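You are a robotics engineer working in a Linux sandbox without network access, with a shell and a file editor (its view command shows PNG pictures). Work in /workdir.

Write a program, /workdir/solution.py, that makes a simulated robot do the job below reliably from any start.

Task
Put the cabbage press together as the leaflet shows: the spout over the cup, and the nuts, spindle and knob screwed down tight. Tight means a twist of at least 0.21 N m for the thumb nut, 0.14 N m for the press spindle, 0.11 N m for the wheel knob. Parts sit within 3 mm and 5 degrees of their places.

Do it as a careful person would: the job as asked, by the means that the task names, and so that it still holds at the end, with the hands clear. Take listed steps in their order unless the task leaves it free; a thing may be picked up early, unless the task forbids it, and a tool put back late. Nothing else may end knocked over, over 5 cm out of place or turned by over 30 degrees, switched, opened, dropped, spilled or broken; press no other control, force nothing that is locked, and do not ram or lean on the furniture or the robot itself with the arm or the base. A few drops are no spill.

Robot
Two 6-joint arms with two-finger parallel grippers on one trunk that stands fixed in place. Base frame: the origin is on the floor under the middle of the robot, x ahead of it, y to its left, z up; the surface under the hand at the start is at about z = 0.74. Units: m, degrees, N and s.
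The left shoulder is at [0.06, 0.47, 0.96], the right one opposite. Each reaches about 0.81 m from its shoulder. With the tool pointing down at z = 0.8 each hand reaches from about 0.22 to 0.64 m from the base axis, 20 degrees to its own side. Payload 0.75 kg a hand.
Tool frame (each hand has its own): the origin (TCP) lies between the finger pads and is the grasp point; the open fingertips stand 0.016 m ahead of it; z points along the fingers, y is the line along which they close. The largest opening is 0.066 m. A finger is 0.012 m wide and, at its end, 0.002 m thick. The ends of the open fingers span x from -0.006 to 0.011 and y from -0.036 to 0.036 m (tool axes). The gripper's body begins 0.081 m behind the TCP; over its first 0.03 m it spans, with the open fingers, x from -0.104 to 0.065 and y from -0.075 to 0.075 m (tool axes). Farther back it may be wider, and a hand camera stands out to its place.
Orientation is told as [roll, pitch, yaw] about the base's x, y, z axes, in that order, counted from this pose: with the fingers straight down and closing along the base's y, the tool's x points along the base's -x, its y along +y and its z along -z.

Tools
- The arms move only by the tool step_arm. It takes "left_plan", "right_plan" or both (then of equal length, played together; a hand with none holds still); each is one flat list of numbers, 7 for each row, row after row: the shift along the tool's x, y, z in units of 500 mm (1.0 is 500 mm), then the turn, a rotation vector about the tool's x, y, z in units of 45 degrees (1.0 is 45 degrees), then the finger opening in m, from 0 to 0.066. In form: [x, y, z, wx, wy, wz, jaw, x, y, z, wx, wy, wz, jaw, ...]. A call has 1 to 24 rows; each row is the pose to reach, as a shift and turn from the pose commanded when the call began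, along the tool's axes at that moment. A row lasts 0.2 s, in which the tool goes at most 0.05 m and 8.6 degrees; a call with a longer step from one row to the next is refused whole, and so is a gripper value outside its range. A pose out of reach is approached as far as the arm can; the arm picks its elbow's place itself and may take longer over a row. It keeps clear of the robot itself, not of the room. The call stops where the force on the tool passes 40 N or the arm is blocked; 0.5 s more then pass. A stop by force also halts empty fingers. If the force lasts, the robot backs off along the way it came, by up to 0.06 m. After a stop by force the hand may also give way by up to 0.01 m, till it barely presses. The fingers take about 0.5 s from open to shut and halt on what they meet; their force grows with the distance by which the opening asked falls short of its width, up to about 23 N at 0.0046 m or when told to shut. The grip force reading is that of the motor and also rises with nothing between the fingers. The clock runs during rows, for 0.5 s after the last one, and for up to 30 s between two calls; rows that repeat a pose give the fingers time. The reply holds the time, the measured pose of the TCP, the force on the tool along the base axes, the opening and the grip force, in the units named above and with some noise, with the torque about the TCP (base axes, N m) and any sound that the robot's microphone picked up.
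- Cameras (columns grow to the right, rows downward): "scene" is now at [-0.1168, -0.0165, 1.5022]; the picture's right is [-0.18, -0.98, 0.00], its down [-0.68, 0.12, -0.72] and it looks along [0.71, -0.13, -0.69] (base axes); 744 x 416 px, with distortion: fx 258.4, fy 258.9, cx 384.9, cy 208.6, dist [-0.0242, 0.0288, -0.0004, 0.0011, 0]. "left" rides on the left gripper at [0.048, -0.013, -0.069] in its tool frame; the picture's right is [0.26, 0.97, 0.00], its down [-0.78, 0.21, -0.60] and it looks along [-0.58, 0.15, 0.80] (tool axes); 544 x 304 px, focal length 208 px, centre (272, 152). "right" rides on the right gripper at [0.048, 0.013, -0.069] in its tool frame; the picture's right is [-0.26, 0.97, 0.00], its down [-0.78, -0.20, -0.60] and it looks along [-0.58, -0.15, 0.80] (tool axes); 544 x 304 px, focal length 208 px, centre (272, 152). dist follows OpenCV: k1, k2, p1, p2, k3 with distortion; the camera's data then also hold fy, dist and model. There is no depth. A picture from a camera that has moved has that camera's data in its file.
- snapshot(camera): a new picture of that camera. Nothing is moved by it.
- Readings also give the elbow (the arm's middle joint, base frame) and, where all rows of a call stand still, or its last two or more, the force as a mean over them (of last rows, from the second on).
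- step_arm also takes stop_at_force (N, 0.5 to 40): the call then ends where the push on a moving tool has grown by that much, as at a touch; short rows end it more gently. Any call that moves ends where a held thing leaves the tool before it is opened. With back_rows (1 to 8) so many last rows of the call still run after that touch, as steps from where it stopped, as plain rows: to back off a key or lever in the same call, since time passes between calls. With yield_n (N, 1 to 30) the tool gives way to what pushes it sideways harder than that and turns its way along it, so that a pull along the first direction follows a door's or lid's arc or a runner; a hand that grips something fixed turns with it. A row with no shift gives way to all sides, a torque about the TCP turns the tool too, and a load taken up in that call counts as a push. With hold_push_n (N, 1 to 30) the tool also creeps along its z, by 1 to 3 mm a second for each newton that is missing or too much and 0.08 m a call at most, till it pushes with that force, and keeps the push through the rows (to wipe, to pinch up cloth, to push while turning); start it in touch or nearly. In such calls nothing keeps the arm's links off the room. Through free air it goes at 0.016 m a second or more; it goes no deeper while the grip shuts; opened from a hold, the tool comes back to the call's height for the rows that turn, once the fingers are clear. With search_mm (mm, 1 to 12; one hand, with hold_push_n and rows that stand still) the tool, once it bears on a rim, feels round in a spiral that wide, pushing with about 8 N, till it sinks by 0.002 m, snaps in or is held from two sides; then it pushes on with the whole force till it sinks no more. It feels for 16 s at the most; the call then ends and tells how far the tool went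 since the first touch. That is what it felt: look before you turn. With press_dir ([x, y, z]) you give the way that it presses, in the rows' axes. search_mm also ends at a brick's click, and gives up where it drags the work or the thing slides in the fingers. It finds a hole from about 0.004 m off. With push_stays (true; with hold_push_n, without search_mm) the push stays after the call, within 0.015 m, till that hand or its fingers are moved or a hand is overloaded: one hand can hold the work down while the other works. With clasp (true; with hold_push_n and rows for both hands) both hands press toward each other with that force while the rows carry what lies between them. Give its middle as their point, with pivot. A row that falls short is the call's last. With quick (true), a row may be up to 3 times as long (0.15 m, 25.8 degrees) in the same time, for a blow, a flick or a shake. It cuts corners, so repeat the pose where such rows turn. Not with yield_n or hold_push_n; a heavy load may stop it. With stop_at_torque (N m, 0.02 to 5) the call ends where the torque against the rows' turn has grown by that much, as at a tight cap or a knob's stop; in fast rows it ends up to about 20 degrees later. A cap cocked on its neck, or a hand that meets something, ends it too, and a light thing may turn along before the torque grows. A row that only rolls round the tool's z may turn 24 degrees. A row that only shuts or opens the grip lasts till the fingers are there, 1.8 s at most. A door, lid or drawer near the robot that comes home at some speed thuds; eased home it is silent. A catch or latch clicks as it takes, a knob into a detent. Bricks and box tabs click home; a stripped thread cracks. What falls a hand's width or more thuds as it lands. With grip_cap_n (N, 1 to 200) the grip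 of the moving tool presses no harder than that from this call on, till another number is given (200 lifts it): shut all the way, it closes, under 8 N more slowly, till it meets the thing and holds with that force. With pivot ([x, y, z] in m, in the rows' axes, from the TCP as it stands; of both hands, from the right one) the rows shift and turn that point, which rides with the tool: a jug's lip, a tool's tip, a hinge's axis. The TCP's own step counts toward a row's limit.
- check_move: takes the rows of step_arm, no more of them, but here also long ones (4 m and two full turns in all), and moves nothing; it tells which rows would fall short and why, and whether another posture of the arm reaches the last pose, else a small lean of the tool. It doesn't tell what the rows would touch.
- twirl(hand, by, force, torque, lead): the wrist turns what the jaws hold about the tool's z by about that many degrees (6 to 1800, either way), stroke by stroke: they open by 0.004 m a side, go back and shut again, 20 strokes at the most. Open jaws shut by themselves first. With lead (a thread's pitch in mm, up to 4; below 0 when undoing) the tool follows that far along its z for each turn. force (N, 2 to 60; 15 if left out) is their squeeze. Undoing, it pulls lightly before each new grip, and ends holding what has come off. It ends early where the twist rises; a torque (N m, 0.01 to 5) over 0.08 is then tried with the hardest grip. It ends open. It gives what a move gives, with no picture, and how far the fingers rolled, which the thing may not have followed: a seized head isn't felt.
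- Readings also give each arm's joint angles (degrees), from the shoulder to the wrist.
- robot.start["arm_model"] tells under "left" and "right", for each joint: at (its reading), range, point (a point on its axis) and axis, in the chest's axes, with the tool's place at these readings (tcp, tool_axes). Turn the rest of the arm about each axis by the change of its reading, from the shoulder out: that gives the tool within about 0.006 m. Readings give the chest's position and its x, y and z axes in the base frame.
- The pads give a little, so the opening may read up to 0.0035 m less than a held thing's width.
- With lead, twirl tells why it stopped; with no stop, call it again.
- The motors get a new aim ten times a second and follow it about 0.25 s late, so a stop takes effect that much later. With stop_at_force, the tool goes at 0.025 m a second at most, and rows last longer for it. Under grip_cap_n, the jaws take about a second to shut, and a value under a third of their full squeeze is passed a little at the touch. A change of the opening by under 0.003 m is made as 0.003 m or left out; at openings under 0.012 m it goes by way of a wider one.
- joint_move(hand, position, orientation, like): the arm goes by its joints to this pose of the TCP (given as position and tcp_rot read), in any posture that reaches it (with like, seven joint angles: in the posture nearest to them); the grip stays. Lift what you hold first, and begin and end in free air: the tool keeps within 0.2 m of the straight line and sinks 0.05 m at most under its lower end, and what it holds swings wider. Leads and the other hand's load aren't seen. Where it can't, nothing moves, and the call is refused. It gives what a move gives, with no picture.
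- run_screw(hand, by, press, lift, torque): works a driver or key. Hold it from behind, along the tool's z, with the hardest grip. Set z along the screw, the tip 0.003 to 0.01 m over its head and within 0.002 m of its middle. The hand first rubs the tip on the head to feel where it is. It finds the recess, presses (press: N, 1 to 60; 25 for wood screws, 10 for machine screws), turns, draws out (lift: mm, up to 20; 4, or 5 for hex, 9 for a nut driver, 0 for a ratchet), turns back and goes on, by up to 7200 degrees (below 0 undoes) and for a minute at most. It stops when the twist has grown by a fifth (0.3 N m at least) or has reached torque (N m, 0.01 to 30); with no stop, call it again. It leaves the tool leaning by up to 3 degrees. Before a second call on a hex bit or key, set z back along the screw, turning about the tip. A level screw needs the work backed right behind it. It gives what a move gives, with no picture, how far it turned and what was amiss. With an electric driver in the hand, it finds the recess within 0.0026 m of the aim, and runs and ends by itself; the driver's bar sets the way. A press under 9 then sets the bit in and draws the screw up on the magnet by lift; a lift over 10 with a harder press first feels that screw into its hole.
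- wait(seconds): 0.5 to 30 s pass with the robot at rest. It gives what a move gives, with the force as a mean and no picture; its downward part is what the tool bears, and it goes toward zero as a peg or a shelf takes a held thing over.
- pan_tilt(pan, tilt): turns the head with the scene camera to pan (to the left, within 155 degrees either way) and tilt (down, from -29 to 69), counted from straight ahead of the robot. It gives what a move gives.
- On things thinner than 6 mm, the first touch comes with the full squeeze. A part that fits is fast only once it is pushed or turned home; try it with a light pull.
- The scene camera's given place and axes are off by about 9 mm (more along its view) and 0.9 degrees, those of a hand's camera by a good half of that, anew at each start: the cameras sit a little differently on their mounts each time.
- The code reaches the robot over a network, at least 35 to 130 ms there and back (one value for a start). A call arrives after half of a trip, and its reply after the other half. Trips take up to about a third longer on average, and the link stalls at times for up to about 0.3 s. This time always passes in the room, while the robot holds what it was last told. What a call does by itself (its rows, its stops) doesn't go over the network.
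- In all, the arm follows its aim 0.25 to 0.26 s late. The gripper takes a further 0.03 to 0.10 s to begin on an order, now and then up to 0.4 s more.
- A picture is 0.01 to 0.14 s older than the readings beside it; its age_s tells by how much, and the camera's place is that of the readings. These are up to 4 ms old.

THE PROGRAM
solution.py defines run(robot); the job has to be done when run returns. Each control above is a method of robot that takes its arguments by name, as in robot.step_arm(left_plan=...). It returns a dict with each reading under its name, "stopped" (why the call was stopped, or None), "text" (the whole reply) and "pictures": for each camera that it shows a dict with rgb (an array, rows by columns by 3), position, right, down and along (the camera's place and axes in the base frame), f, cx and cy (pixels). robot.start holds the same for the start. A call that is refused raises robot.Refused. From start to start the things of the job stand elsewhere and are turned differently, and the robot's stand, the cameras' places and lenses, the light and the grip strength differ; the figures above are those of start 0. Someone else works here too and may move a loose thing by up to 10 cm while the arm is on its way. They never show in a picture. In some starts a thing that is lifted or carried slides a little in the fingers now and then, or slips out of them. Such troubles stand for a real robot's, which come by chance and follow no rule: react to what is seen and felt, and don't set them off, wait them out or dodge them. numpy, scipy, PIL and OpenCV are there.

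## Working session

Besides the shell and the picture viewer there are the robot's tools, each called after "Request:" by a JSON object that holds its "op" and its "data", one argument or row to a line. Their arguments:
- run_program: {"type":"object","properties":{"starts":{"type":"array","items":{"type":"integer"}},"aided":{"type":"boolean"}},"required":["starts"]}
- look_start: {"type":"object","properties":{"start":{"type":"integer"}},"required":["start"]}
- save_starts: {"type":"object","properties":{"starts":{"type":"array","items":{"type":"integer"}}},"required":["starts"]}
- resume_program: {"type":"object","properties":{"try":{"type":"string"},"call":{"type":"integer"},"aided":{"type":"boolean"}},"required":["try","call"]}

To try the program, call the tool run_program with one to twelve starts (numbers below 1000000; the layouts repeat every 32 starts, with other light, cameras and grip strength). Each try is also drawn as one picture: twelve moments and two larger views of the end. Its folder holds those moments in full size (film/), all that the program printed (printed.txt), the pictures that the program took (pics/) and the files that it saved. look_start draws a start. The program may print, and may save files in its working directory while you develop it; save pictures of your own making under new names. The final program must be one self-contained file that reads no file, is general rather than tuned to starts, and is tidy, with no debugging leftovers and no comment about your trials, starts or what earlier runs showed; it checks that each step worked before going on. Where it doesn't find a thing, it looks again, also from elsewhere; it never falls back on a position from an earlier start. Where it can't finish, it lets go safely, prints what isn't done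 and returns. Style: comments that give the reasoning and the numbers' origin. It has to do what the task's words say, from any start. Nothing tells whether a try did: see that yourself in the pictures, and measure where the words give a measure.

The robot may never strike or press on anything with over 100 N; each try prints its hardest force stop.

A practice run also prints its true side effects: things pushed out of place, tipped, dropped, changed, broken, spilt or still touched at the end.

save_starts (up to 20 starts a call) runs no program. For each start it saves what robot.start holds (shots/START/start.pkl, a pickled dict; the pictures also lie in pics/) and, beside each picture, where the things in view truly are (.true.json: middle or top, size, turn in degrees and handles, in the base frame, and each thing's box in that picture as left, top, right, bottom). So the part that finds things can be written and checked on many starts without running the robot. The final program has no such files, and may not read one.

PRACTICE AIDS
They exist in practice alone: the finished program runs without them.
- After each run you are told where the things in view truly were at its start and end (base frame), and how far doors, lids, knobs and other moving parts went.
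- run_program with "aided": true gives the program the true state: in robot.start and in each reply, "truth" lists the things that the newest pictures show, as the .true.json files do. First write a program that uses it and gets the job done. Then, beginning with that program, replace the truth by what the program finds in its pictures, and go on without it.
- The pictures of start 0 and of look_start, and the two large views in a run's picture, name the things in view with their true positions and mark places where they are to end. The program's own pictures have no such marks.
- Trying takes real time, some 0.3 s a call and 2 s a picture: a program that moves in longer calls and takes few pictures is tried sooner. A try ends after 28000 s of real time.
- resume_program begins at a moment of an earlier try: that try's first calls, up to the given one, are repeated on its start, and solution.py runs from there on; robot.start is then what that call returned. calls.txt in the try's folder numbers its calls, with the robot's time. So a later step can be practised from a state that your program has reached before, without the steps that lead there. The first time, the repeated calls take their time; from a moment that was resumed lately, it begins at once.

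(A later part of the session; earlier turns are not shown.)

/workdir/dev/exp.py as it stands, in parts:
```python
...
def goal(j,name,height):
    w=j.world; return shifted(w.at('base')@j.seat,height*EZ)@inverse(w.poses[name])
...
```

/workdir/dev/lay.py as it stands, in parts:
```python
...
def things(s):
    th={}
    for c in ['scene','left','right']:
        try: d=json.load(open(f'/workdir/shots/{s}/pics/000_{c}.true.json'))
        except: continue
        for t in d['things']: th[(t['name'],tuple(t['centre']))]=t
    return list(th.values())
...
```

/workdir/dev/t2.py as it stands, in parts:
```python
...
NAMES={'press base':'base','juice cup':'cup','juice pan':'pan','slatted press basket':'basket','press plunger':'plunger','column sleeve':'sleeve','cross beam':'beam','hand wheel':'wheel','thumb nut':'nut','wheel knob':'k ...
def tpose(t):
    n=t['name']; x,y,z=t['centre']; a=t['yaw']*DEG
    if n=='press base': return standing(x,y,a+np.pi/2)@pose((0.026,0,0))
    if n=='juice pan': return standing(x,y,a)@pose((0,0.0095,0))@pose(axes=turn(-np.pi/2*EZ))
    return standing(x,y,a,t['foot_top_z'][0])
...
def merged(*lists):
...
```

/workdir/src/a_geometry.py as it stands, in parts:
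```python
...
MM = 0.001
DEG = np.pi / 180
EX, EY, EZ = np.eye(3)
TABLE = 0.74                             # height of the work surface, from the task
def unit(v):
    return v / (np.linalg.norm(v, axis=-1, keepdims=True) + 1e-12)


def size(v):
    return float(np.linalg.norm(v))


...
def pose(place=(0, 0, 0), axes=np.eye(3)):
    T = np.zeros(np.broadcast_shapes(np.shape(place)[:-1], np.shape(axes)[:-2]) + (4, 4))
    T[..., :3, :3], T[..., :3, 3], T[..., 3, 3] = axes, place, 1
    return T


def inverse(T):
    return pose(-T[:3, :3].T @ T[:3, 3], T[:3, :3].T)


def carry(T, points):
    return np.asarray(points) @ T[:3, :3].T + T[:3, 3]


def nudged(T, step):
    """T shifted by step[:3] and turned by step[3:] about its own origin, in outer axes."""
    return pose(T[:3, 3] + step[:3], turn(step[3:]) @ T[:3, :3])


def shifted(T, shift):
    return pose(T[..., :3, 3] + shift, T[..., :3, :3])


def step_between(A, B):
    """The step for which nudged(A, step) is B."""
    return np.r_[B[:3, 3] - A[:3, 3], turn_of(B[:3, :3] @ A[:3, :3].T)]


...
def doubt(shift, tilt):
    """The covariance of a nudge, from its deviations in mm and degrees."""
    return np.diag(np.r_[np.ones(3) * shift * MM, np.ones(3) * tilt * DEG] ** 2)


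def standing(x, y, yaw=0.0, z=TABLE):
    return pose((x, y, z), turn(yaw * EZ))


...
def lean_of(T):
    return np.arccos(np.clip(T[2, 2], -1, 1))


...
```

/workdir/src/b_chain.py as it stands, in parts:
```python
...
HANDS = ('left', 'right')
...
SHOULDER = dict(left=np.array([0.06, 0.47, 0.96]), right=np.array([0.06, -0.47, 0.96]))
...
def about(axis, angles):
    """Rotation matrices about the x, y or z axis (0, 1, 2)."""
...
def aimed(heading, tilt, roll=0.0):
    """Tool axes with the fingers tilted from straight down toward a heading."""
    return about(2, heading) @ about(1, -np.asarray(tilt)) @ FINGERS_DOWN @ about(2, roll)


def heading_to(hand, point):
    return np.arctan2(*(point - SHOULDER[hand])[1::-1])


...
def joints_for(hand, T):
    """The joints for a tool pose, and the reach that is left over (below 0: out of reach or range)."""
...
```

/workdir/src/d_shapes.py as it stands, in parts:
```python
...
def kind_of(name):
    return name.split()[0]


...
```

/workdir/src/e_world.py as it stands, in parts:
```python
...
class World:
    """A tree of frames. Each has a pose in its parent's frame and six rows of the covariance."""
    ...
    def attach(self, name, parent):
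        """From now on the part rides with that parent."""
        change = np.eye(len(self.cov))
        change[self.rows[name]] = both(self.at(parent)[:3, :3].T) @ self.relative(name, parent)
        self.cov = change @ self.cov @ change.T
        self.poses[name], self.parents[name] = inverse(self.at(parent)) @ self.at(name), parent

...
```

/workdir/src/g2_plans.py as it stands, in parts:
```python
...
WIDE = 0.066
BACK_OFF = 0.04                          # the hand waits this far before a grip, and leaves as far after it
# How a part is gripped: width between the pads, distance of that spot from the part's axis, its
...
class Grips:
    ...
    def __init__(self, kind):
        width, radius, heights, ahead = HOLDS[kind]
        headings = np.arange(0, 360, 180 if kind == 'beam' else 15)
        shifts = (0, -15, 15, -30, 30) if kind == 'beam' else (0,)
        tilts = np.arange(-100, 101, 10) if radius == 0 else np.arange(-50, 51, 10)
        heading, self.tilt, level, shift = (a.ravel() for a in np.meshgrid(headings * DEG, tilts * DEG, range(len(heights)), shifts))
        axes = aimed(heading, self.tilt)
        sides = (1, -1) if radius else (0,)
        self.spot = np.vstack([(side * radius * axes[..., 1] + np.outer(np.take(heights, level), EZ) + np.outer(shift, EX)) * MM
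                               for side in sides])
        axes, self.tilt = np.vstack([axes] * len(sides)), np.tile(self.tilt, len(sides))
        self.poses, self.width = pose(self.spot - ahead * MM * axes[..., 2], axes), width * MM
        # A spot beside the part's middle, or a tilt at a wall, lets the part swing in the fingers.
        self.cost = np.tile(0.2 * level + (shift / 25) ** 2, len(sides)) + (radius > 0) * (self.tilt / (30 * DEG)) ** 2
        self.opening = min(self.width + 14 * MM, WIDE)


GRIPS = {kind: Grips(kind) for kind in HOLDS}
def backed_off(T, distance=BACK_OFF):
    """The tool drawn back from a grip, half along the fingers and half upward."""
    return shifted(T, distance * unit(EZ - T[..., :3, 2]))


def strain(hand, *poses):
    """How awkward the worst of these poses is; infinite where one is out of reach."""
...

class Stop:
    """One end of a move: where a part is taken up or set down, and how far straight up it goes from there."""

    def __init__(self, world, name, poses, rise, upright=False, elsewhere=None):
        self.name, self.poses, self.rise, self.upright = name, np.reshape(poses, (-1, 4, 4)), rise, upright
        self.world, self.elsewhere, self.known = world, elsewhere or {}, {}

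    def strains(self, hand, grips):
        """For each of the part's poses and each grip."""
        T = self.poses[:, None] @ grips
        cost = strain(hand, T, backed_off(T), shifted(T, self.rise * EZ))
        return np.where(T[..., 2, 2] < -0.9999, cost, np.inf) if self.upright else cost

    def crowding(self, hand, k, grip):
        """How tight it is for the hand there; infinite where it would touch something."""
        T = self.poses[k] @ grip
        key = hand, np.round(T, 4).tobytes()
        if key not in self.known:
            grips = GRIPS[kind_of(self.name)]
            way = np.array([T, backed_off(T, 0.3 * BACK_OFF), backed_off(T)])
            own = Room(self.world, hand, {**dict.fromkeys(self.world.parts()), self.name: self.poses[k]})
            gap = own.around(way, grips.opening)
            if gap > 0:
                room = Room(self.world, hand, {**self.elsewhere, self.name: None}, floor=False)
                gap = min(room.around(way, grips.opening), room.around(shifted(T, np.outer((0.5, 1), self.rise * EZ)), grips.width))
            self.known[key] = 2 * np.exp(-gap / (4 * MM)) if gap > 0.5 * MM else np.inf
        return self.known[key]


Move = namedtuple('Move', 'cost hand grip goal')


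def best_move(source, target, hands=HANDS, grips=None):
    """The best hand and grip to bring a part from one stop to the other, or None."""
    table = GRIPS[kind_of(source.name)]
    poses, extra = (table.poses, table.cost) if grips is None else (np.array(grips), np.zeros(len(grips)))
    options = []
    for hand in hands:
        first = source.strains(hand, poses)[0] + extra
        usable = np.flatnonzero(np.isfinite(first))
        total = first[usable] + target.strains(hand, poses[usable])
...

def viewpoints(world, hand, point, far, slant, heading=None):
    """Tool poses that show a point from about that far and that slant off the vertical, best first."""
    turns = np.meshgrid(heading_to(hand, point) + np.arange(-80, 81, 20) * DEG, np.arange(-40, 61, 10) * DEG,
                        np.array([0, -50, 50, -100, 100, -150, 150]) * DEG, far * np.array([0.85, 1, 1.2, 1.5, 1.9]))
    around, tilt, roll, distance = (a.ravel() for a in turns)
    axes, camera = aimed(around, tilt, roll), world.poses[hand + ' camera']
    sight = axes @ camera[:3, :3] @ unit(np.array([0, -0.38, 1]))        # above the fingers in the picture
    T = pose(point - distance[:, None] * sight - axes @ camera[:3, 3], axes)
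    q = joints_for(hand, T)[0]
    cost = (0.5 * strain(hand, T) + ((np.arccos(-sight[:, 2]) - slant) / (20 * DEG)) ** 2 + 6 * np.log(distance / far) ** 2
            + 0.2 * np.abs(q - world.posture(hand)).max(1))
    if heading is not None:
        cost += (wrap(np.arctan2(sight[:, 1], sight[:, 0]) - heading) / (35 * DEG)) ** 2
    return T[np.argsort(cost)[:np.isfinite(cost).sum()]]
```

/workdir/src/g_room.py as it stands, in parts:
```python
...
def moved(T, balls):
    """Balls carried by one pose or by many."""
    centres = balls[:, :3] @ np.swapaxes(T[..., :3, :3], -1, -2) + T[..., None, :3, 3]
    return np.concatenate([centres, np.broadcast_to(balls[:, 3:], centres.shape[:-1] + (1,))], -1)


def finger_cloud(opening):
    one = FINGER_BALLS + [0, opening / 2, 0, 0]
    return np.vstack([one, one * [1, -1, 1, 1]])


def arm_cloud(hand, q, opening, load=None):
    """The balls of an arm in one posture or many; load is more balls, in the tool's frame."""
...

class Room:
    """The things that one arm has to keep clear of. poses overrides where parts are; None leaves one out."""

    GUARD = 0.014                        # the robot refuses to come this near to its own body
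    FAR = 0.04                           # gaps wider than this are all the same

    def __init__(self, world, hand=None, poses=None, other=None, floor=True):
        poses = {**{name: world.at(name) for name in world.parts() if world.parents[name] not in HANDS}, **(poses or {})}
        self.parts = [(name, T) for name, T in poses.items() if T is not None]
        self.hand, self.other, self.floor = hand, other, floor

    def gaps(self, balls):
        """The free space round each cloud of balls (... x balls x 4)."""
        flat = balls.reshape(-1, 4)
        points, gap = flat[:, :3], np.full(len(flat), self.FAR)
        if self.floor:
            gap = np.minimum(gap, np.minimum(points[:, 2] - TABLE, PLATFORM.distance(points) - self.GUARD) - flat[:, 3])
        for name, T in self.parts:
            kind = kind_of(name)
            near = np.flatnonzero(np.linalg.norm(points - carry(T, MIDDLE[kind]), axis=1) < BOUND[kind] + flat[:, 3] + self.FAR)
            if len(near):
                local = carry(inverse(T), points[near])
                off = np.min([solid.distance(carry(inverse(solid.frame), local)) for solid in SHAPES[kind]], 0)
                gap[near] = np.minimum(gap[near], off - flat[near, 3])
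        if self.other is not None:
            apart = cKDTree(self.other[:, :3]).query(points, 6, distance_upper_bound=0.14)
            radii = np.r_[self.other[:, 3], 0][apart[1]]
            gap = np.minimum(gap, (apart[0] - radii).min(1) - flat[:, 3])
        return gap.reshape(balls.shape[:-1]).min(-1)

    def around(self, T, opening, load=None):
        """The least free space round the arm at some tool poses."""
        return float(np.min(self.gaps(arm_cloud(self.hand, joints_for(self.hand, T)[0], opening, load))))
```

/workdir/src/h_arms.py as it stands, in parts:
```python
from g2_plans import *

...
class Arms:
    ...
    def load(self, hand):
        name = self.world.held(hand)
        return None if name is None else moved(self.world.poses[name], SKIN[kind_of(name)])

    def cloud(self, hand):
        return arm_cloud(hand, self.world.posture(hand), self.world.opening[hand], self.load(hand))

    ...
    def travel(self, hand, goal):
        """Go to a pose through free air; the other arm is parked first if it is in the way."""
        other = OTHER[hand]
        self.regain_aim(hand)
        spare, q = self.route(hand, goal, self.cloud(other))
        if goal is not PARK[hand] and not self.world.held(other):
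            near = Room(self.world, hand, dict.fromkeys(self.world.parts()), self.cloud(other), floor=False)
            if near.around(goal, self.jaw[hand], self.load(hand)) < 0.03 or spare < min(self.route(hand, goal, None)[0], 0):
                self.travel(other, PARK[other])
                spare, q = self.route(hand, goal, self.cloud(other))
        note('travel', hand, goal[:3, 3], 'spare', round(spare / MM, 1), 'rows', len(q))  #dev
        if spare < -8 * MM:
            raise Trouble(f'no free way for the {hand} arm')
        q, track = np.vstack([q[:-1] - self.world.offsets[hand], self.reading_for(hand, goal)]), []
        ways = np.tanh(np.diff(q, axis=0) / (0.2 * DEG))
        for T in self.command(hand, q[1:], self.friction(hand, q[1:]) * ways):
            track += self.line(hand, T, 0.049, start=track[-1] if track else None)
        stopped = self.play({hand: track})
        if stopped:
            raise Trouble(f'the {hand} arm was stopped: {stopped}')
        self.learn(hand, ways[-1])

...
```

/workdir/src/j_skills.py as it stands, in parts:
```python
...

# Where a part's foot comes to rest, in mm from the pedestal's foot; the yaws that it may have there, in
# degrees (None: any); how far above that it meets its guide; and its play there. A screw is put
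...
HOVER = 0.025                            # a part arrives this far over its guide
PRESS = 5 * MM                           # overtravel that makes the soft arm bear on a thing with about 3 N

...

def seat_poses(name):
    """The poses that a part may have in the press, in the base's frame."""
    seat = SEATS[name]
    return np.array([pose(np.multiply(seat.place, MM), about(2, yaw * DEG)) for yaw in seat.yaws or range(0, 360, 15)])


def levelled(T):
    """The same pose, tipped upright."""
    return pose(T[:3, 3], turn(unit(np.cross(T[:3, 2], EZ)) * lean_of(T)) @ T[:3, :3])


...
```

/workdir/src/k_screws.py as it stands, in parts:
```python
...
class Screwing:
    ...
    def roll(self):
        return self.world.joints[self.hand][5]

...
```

View /workdir/v/a.png

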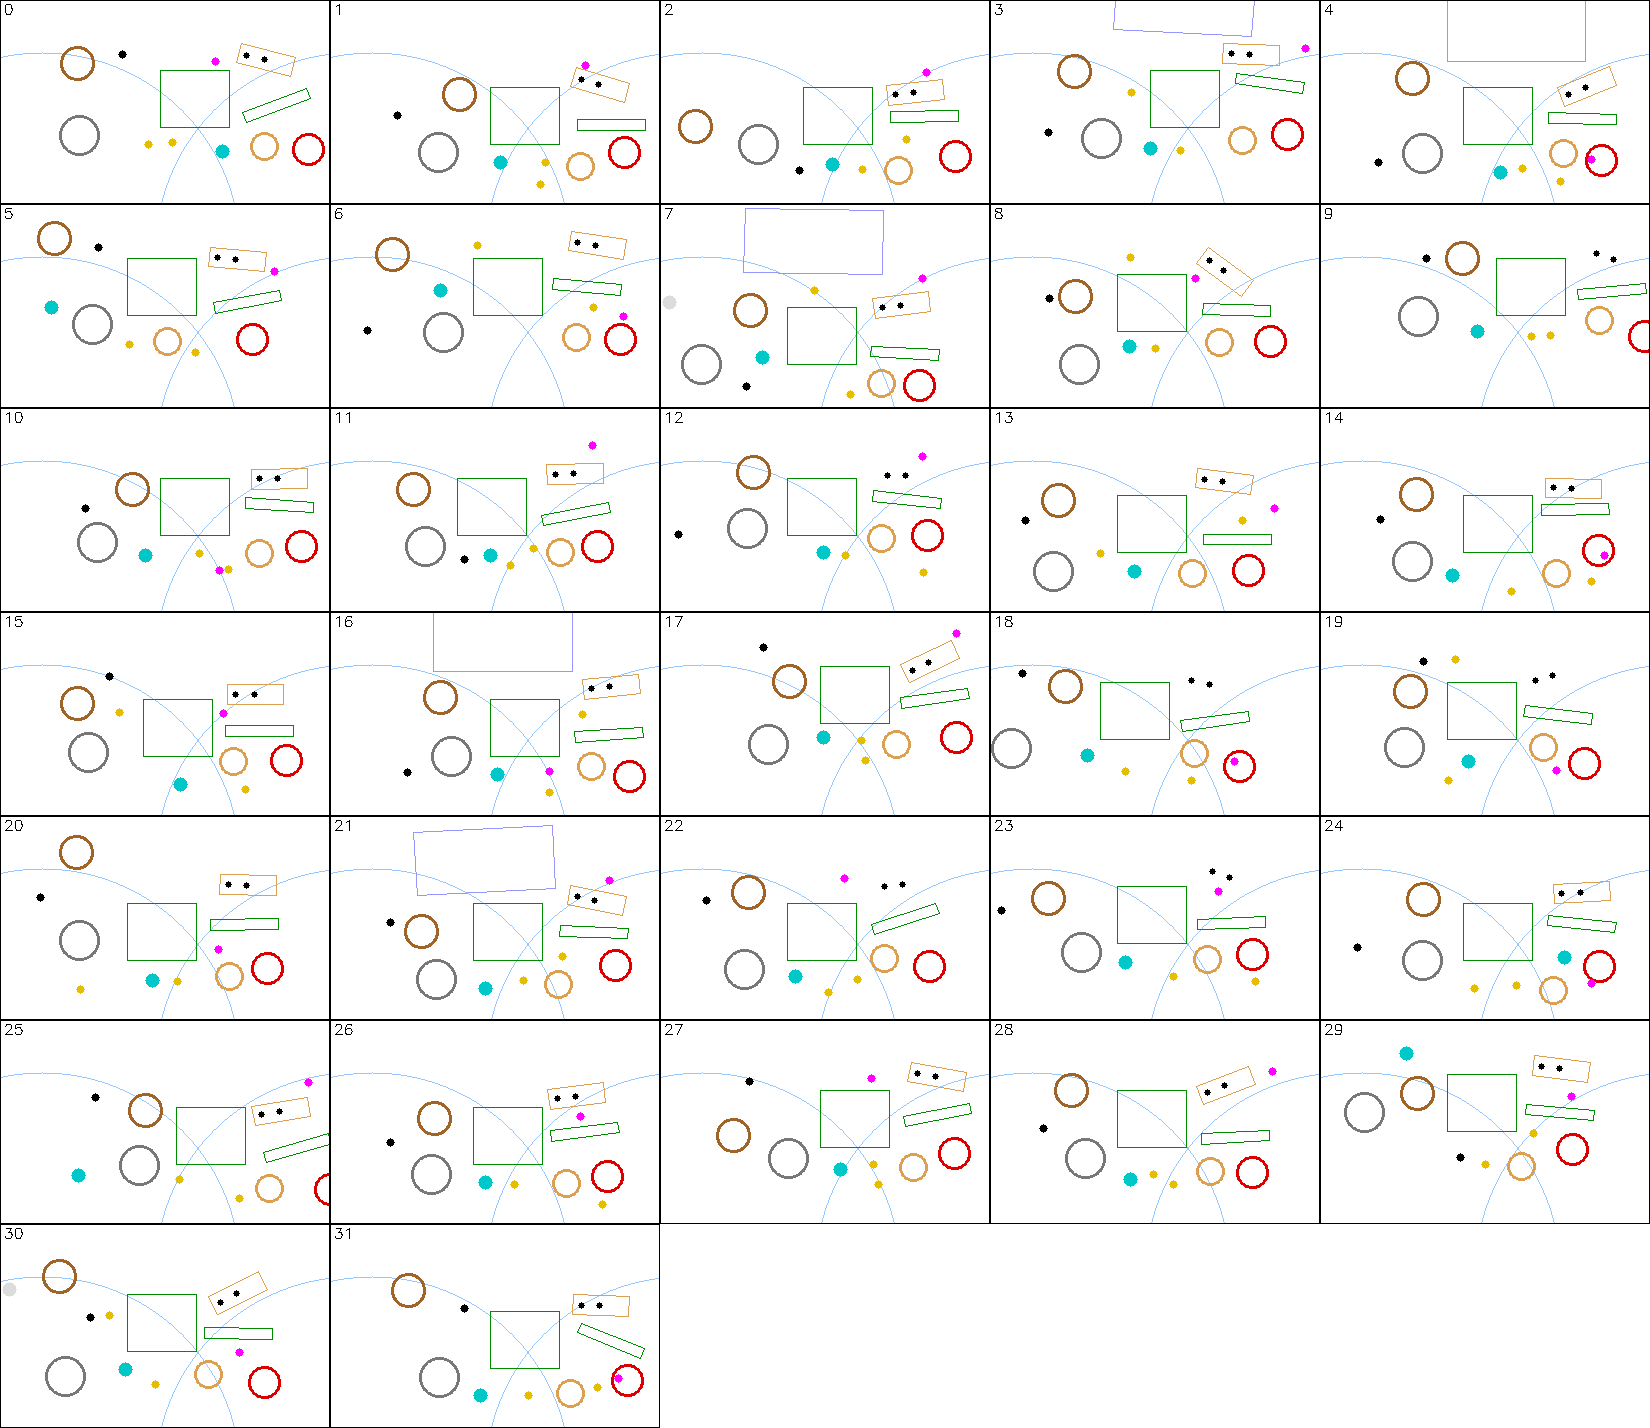

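```bash
cd /workdir; python3 - <<'E'
p='src/b_chain.py'; s=open(p).read()
s=s.replace("""    return np.arctan2(*(point - SHOULDER[hand])[1::-1])
""","""    way = point - SHOULDER[hand]
    return np.arctan2(way[..., 1], way[..., 0])


def range_to(hand, point):
    return np.linalg.norm(point[..., :2] - SHOULDER[hand][:2], axis=-1)
""")
open(p,'w').write(s)

p='src/g2_plans.py'; s=open(p).read()
a=s.index("class Stop:"); b=s.index("def viewpoints(")
s=s[:a]+'''class Stop:
    """One end of a move: the poses in which a part may be taken up or set down there, all alike but for
    place and yaw, each with a price; and how far straight up the part goes from there."""

    def __init__(self, world, name, poses, rise=LIFT, prices=0.0):
        self.world, self.name, self.rise, self.known = world, name, rise, {}
        self.poses = np.reshape(poses, (-1, 4, 4))
        self.prices = np.zeros(len(self.poses)) + prices

    def strains(self, hand, grips):
        """For each of the part's poses and each grip."""
        balls = moved(self.poses[0] @ grips, np.vstack([BODY_BALLS, finger_cloud(GRIPS[kind_of(self.name)].opening)]))
        free = (balls[..., 2] - balls[..., 3]).min(-1) > TABLE
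        cost, T = np.full((len(self.poses), len(grips)), np.inf), self.poses[:, None] @ grips[free]
        cost[:, free] = strain(hand, T, backed_off(T), shifted(T, self.rise * EZ)) + self.prices[:, None]
        return cost

    def crowding(self, hand, k, grip):
        """How tight it is for the hand there; infinite where it would touch something."""
        T = self.poses[k] @ grip
        key = hand, (np.round(T, 4) + 0.0).tobytes()
        if key not in self.known:
            grips = GRIPS[kind_of(self.name)]
            way = np.array([T, backed_off(T, 0.3 * BACK_OFF), backed_off(T)])
            gap = Room(self.world, hand, {self.name: self.poses[k]}).around(way, grips.opening)
            if gap > 0:
                room = Room(self.world, hand, standing_parts(self.world, self.name), floor=False)
                gap = min(room.around(way, grips.opening), room.around(shifted(T, np.outer((0.5, 1), self.rise * EZ)), grips.width))
            self.known[key] = 2 * np.exp(-gap / (4 * MM)) if gap > 0.5 * MM else np.inf
        return self.known[key]


Move = namedtuple('Move', 'cost hand grip goal')


def best_move(source, target):
    """The best hand and grip to bring a part from one stop to the other, or None.

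    Crowding is slow to work out, so it is added only to the option that is the cheapest so far.
    """
    grips = GRIPS[kind_of(source.name)]
    total = np.full((2, len(target.poses), len(grips.poses)), np.inf)
    for h, hand in enumerate(HANDS):
        first = source.strains(hand, grips.poses)[0] + grips.cost
        usable = np.isfinite(first)
        total[h][:, usable] = first[usable] + target.strains(hand, grips.poses[usable])
    checked = set()
    while np.isfinite(total.min()):
        h, k, j = np.unravel_index(total.argmin(), total.shape)
        if (h, j) not in checked:
            total[h, :, j] += source.crowding(HANDS[h], 0, grips.poses[j])
            checked.add((h, j))
        elif (h, k, j) not in checked:
            total[h, k, j] += target.crowding(HANDS[h], k, grips.poses[j]) - 0.15      # near the best is good enough
            checked.add((h, k, j))
        else:
            return Move(total[h, k, j], HANDS[h], grips.poses[j], target.poses[k])
    return None


def best_goal(target, hand):
    """The best of a stop's poses for the part as it now lies in the hand, or None."""
    grip = inverse(target.world.poses[target.name])
    cost = target.strains(hand, grip[None])[:, 0]
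    for k in np.argsort(cost)[:min(np.isfinite(cost).sum(), 40)]:
        cost[k] += min(target.crowding(hand, k, grip), 3)
        if cost.argmin() == k:
            break
    return target.poses[cost.argmin()] if np.isfinite(cost.min()) else None


'''+s[b:]
s=s.replace("BACK_OFF = 0.04 ","LIFT = 0.04                              # a part is raised this far before it is carried; the board's pegs are shorter\nBACK_OFF = 0.04 ")
s=s.replace("shifts = (0, -15, 15, -30, 30) if","shifts = (0, -15, 15) if").replace("(shift / 25) ** 2","(shift / 15) ** 2")
open(p,'w').write(s)

p='src/g_room.py'; s=open(p).read()
s=s.replace('''class Room:
    """The things that one arm has to keep clear of. poses overrides where parts are; None leaves one out."""
''','''def standing_parts(world, *but):
    return {name: world.at(name) for name in world.parts() if world.parents[name] not in HANDS and name not in but}


class Room:
    """The things that one arm has to keep clear of: parts by name and pose, the other arm's balls, and the table."""
''').replace('''    def __init__(self, world, hand=None, poses=None, other=None, floor=True):
        poses = {**{name: world.at(name) for name in world.parts() if world.parents[name] not in HANDS}, **(poses or {})}
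        self.parts = [(name, T) for name, T in poses.items() if T is not None]
''','''    def __init__(self, world, hand=None, parts=None, other=None, floor=True):
        self.parts = standing_parts(world) if parts is None else parts
''').replace("for name, T in self.parts:","for name, T in self.parts.items():")
open(p,'w').write(s)
p='src/h_arms.py'; s=open(p).read()
s=s.replace("dict.fromkeys(self.world.parts()), self.cloud(other)","{}, self.cloud(other)").replace("from g2_plans import *","from g3_bench import *")
open(p,'w').write(s)

p='src/j_skills.py'; s=open(p).read()
a=s.index("# Where a part's foot comes"); b=s.index("PRESS = 5")
s=s[:a]+s[b:]
a=s.index("def seat_poses("); b=s.index("def levelled(")
s=s[:a]+s[b:]
open(p,'w').write(s)
E
cat > src/g3_bench.py <<'E'
from g2_plans import *

# ----------------------------------------------------------------------------
# Where the press stands while it is built. A nut can be spun only with the fingers upright, and no arm
# reaches far like that. So the press is slid toward the robot, and back to its place at the end;
# parts that lie in its way are laid aside first.
# ----------------------------------------------------------------------------

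# In the leaflet's order: where a part's foot comes to rest, in mm from the pedestal's foot; the yaws that
# it may have there, in degrees (None: any); how many mm above that it meets its guide; and how far from
# a shoulder, in m, the hand can still put it there. A screw comes to rest on the start of its thread.
Seat = namedtuple('Seat', 'place yaws entry reach')
SEATS = {'cup': Seat((-77.5, 0, 13.8), None, 4.5, 0.72), 'pan': Seat((0, 0, 40), (180,), 6, 0.73),
         'basket': Seat((0, 0, 50), None, 5, 0.73), 'plunger': Seat((0, 0, 55), None, 57, 0.68),
         'sleeve right': Seat((0, -ROD_Y, 14), None, 153, 0.75), 'sleeve left': Seat((0, ROD_Y, 14), None, 153, 0.75),
         'beam': Seat((0, 0, 135), (90, -90), 32, 0.70),
         'nut left': Seat((0, ROD_Y, 158), None, 9, 0.70), 'nut right': Seat((0, -ROD_Y, 158), None, 9, 0.70),
         'spindle': Seat((0, 0, 151), None, 0, 0.72), 'wheel': Seat((0, 0, 176), None, 26, 0.72),
         'knob': Seat((0, 0, 198.5), None, 4, 0.70)}
HOVER = 0.025                            # a part arrives this far over its guide
UPRIGHT_REACH = dict(nut=0.563, spindle=0.563, knob=0.552)       # by the arm's lengths, less 1 cm
POST_REACH = 0.77                        # for the nearly level hand that holds a rod
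SLIDE, RELAY = 1.0, 1.3                  # the prices of sliding the press once and of laying a part aside
NEAR_HOME = 0.03                         # the task allows 5 cm


def seat_stop(world, name, base=None):
    seat = SEATS[name]
    poses = [pose(np.multiply(seat.place, MM), about(2, yaw * DEG)) for yaw in seat.yaws or range(0, 360, 15)]
    return Stop(world, name, (world.at('base') if base is None else base) @ np.array(poses), seat.entry * MM + HOVER)


def post_of(hand, base):
    return carry(base, np.array([0, ROD_Y * MM if hand == 'left' else -ROD_Y * MM, 0]))


def off_plate(points):
    """How far points, given in the base's frame, lie beside its plate."""
    plate = SHAPES['base'][0]
    return np.linalg.norm(np.maximum(np.maximum(plate.low[:2] - points[..., :2], points[..., :2] - plate.high[:2]), 0), axis=-1)


def resting(name, T):
    """The pose at the origin in which a part that now has pose T can be laid on the table."""
    axes = about(1, 82 * DEG) if name == 'spindle' and lean_of(T) > 20 * DEG else np.eye(3)
    lowest = 13.6 * MM * axes[2, 0] + 40 * MM * axes[2, 2] if axes[2, 0] else 0
    return pose((0, 0, TABLE - lowest), axes)


class Bench:
    """The part of the table that the kit lies on; front is the x of the table's near edge."""

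    def __init__(self, world, front):
        self.world, self.home, self.reach = world, world.at('base'), {name: seat.reach for name, seat in SEATS.items()}
        kit = np.vstack([self.skin(name) for name in standing_parts(world, 'leaflet')])
        self.low, self.high = np.array([front, kit[:, 1].min()]), kit[:, :2].max(0)

    def skin(self, name):
        return moved(self.world.at(name), SKIN[kind_of(name)])[:, :3]

    def places(self):
        """Where the pedestal might stand, with the plate all on the table; the first is where it does."""
        xs = np.arange(self.low[0] + 0.118, self.home[0, 3] + NEAR_HOME, 0.01)
        grid = np.array([(x, y, TABLE) for x in xs for y in np.arange(-0.16, 0.2, 0.01)])
        held = np.all([range_to(hand, grid + post_of(hand, self.home) - self.home[:3, 3]) < POST_REACH for hand in HANDS], 0)
        return np.vstack([self.world.at('base')[:3, 3], grid[held]])

    def in_way(self, name, places, margin=0.014):
        """Whether the plate comes too near to a part on its way to each of the places."""
        base, skin = self.world.at('base'), self.skin(name)
        outline = carry(inverse(base), np.c_[cv2.convexHull(skin[:, :2].astype(np.float32))[:, 0]] @ np.eye(2, 3))
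        outline = np.vstack([np.linspace(a, b, 6) for a, b in zip(outline, np.roll(outline, 1, 0))])
        shifts = (places - base[:3, 3]) @ base[:3, :3]
        gap = np.min([off_plate(outline - share * shifts[:, None]).min(1) for share in np.linspace(0.1, 1, 7)], 0)
        return gap < min(margin, off_plate(outline).min() - 2 * MM if off_plate(outline).min() > 3 * MM else 1 * MM)

    def efforts(self, name, places):
        """The price of building a part in with the press at each place: from where it lies, and once laid aside."""
        points, reach = places + self.home[:3, :3] @ np.multiply(SEATS[name].place, MM), self.reach[name]
        slack = np.where(np.arange(len(places)) == 0, 0.008, 0)        # the press ends a little off the place aimed at
        far = np.array([range_to(hand, points) for hand in HANDS]) - slack
        price = np.where(far < reach, 0.8 * np.clip(1 - (reach - far) / 0.1, 0, 1) ** 2, np.inf)
        if kind_of(name) in UPRIGHT_REACH:
            price = price + np.where(far.min(0) < UPRIGHT_REACH[kind_of(name)], 0, np.inf)
        beyond = np.array([range_to(hand, self.world.at(name)[:3, 3]) > reach + 0.01 for hand in HANDS])
        return (price + RELAY * beyond[:, None]).min(0), price.min(0)

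    def plan(self, names):
        """The cheapest places for the press while these parts go in, one for each: (price, places).

        A state of the search is the place and the set of parts laid aside so far.
        """
        places, loose = self.places(), [name for name in standing_parts(self.world, 'base') if self.world.parents[name] is None]
        hits = np.array([self.in_way(name, places) for name in loose])
        blockers = [frozenset(name for name, hit in zip(loose, column) if hit) for column in hits.T]
        fixed = {'board', 'leaflet', 'sleeve left', 'sleeve right'}
        states = {(0, frozenset()): (0.0, [])}
        for k, name in enumerate(names):
            direct, relayed = self.efforts(name, places)
            cheapest = {aside: (price, way) for (_, aside), (price, way) in sorted(states.items(), key=lambda s: -s[1][0])}
            options = list(states.items())
            for aside, (price, way) in cheapest.items():
                for p in np.flatnonzero(np.isfinite(relayed[1:])) + 1:
                    more = blockers[p].difference(names[:k], aside)
                    if not more & fixed:
                        length = size(places[p] - places[way[-1] if way else 0])
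                        options.append(((p, aside | more), (price + SLIDE + 2 * length + RELAY * len(more), way)))
            states = {}
            for (p, aside), (price, way) in options:
                price += (relayed if name in aside else direct)[p]
                if price < states.get((p, aside), (np.inf,))[0]:
                    states[p, aside] = price, way + [p]
        away = np.linalg.norm(places - self.home[:3, 3], axis=1) > NEAR_HOME
        price, way = min(((price + SLIDE * away[p], way) for (p, _), (price, way) in states.items()), default=(np.inf, []))
        return price, [None if p == 0 else pose(places[p], self.home[:3, :3]) for p in way]

    def hold(self, hand, goal):
        """How a hand holds its rod, low down, while the press slides to a goal: its poses, and the loose parts in its way."""
        world, start = self.world, self.world.at('base')
        path = np.linspace(post_of(hand, start), post_of(hand, goal), 5)
        aside, tilt, height = (a.reshape(-1, 1) for a in np.meshgrid(
            np.arange(-40, 41, 10) * DEG, np.arange(45, 86, 5) * DEG, np.arange(50, 91, 10) * MM))
        axes = aimed(heading_to(hand, path) + aside, tilt)
        T = pose(path + height[..., None] * EZ - 2 * MM * axes[..., 2], axes)
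        T = np.concatenate([T[:, :1] @ pose(-BACK_OFF * EZ), T, T[:, -1:] @ pose(-BACK_OFF * EZ)], 1)
        cost = 0.3 * strain(hand, T).max(1) + ((height[:, 0] - 0.05) / 0.04) ** 2        # a high grip would tip the press
        parts = standing_parts(world)
        press = Room(world, hand, {name: parts.pop(name) for name in list(parts) if 'base' in (name, world.parents[name])})
        best = np.inf, None, []
        for k in np.argsort(cost):
            if cost[k] >= best[0]:
                break
            balls = arm_cloud(hand, joints_for(hand, T[k])[0], POST_OPENING)
            gap = press.gaps(balls - np.c_[path[[0, 0, 1, 2, 3, 4, 4]] - path[0], np.zeros(7)][:, None]).min()
            if gap > 3 * MM:
                near = [name for name in parts if Room(world, hand, {name: parts[name]}, floor=False).gaps(balls).min() < 8 * MM]
                price = cost[k] + np.exp(-gap / (4 * MM)) + sum(RELAY if name in SEATS and 'sleeve' not in name else np.inf for name in near)
                best = min(best, (price, T[k, 1:-1], near), key=lambda option: option[0])
        return best[1:]

    def aside_stop(self, name, bases):
        """The free spots for a part, clear of the plate wherever it is going to stand."""
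        world, kind = self.world, kind_of(name)
        here, rest = world.at(name), resting(name, world.at(name))
        middle = rest[:3, :3] @ MIDDLE[kind] * [1, 1, 0]
        spots = [(x, y, 0) for x in np.arange(self.low[0] + 0.045, self.high[0], 0.03) for y in np.arange(self.low[1], self.high[1], 0.03)]
        poses = np.array([pose(spot, about(2, yaw * DEG)) @ shifted(rest, -middle) for spot in spots for yaw in range(0, 360, 30)])
        balls = moved(poses, SKIN[kind][::1 + len(SKIN[kind]) // 60])
        gap = np.minimum(Room(world, None, standing_parts(world, name), floor=False).gaps(balls), balls[..., 0].min(1) - self.low[0])
        gap = np.minimum(gap, 0.02 + np.minimum(balls[..., :2] - self.low, self.high - balls[..., :2]).min((1, 2)))
        for a, b in zip(bases, bases[1:]):
            for share in np.linspace(0, 1, 5):
                gap = np.minimum(gap, off_plate(carry(inverse(nudged(a, share * step_between(a, b))), balls[..., :3])).min(1) - 5 * MM)
        prices = 1.5 * np.linalg.norm(poses[:, :2, 3] - here[:2, 3], axis=1) + 3 * np.exp(-gap / 0.012)
        return Stop(world, name, poses[gap > 0.016], prices=prices[gap > 0.016])

    def relay(self, name, bases, seat):
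        """The move that lays a part aside, where it can be taken up well for its seat."""
        spots, grips, onward = self.aside_stop(name, bases), GRIPS[kind_of(name)], np.inf
        if not len(spots.poses):
            return None
        for hand in HANDS:
            second = seat.strains(hand, grips.poses).min(0) + grips.cost
            usable = np.isfinite(second)
            onward = np.minimum(onward, (spots.strains(hand, grips.poses[usable]) + second[usable]).min(1, initial=np.inf))
        spots.prices = np.minimum(onward, spots.prices + 10)
        return best_move(Stop(self.world, name, self.world.at(name)), spots)
E
sed -i 's/^SLIDE, RELAY/POST_OPENING = 0.036\nSLIDE, RELAY/' src/g3_bench.py
cat > dev/dry.py <<'E'
import sys; sys.path[:0]=['/workdir/dev','/workdir/src']
from rec import *
from g3_bench import *
from t2 import NAMES,tpose,merged
import lay
def fill(w,truths,sd=3,spin=None):
    for kind in('nut','sleeve'):
        ts=sorted([t for t in truths if NAMES.get(t['name'])==kind],key=lambda t:-t['centre'][1])
        for t,side in zip(ts,('left','right')): w.add(kind+' '+side,tpose(t),doubt(np.array([sd,sd,.2]),np.array([.1,.1,sd/2])))
    for t in truths:
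        n=NAMES.get(t['name'])
        if n=='spindle' and spin is not None:
            R=about(2,spin)@about(1,t['tilt']*DEG); w.add(n,pose(np.array(t['centre'])-R[:,2]*.041,R),doubt(3,5))
        elif n not in(None,'spindle','nut','sleeve'): w.add(n,tpose(t),doubt(np.array([sd,sd,.2]),np.array([.1,.1,sd/2])))
def dry(s,spin):
    st=pickle.load(open(f'/workdir/shots/{s}/start.pkl','rb')); w=World(st); tr=merged(lay.things(s)); fill(w,tr,spin=spin)
    b=w.at('base')[:3,3]; w.add('leaflet',standing(b[0]+0.14,b[1]),doubt(10,2))
    for n in SEATS:
        if n not in w.poses: print(s,'missing',n); return
    B=Bench(w,b[0]-.25); todo=list(SEATS); out=f'{s} ({b[0]:.3f},{b[1]:.2f}):'; t0=time.time()
    def relay(n,bases,base):
        nonlocal out
        m=B.relay(n,bases,seat_stop(w,n,base))
        if m is None: out+=f' NORELAY {n}'; return False
        w.poses[n]=m.goal; out+=f' ~{n}:{m.hand[0]}{m.cost:.1f}({m.goal[0,3]:.2f},{m.goal[1,3]:.2f})'; return True
    def slide(goal,later):
        nonlocal out
        for _ in range(8):
            holds=[B.hold(h,goal) for h in HANDS]
            if any(T is None for T,_ in holds): out+=f' NOHOLD{[T is None for T,_ in holds]}'; break
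            block=[n for n in todo if B.in_way(n,goal[None,:3,3])[0]]+holds[0][1]+holds[1][1]
            if not block: out+=' h'+','.join(f'{np.degrees(np.arccos(-T[0,2,2])):.0f}/{(T[0,2,3]-.74)*1000:.0f}' for T,_ in holds); break
            if not relay(block[0],[w.at('base')]+list(later.values())+[B.home],later[block[0]]): break
        w.poses['base']=goal; out+=f' >>({goal[0,3]:.3f},{goal[1,3]:.2f})'
    while todo:
        orders=[todo]+([[{'nut left':'nut right','nut right':'nut left'}.get(n,n) for n in todo]] if 'nut left' in todo and 'nut right' in todo else [])
        (price,way),todo=min(((B.plan(o),o) for o in orders),key=lambda p:p[0][0])
        if not way: out+=' NOPLAN'; break
        later={n:w.at('base') if T is None else T for n,T in zip(todo,way)}
        if way[0] is not None: slide(way[0],later)
        n=todo[0]; m=best_move(Stop(w,n,w.at(n)),seat_stop(w,n))
        if m is None and relay(n,[w.at('base')]+list(later.values())+[B.home],None): m=best_move(Stop(w,n,w.at(n)),seat_stop(w,n))
        if m is None: out+=f' NONE {n}'; goal=seat_stop(w,n).poses[0]
        else: goal=m.goal; out+=f' {n[:3]}:{m.hand[0]}{m.cost:.1f}'
        w.poses[n]=shifted(goal,-EZ*dict(nut=.007,spindle=.03,knob=.0075).get(kind_of(n),0)); w.attach(n,'base'); todo=todo[1:]
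    if size(w.at('base')[:3,3]-b)>.03: slide(shifted(B.home,.02*unit(w.at('base')[:3,3]-b)),{})
    print(out,f'[{time.time()-t0:.0f}s]',flush=True)
if __name__=='__main__':
    for s in sys.argv[1:]: dry(int(s),np.random.default_rng(int(s)).uniform(0,6.28))
E
export OMP_NUM_THREADS=1 OPENBLAS_NUM_THREADS=1; timeout 550 python3 dev/dry.py 0 1 5 7
```

```text
0 (0.545,0.01): cup:l0.7 ~nut right:r1.2(0.55,-0.20) h50/61,50/61 >>(0.443,-0.02) pan:l0.4 bas:l0.2 plu:r0.2 sle:r0.4 sle:r1.6 bea:r0.4 h45/71,45/71 >>(0.413,-0.05) nut:l0.2 nut:r0.0 spi:r2.5 whe:r0.1 kno:l0.9 h50/71,45/81 >>(0.527,0.00) [20s]
1 (0.495,0.01): cup:l0.4 pan:l0.5 bas:l0.3 plu:r1.0 h50/61,45/71 >>(0.473,-0.03) sle:r0.1 sle:r1.7 bea:r0.5 nut:r0.2 h45/71,45/81 >>(0.403,-0.04) nut:l0.3 NORELAY spindle NONE spindle whe:r0.0 kno:l0.5 h50/71,45/81 >>(0.477,0.00) [23s]
5 (0.595,0.11): cup:l0.4 pan:l0.6 bas:l0.8 plu:l0.9 h50/61,50/71 >>(0.523,0.08) sle:r1.5 ~sleeve left:r3.2(0.39,-0.06) sle:l0.3 ~beam:r10.4(0.51,-0.15) NONE beam nut:l0.2 h45/81,55/61 >>(0.483,0.19) nut:l0.1 spi:r3.0 ~wheel:r0.6(0.42,-0.06) whe:l0.3 kno:l0.4 h45/81,55/61 >>(0.579,0.12) [11s]
7 (0.445,0.11): h45/81,50/61 >>(0.423,0.13) cup:l0.3 pan:l0.2 bas:l0.0 plu:l0.0 sle:r1.0 sle:l1.5 bea:l2.0 nut:l1.3 nut:l0.2 spi:r2.1 whe:r3.3 kno:l0.1 [12s]
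```

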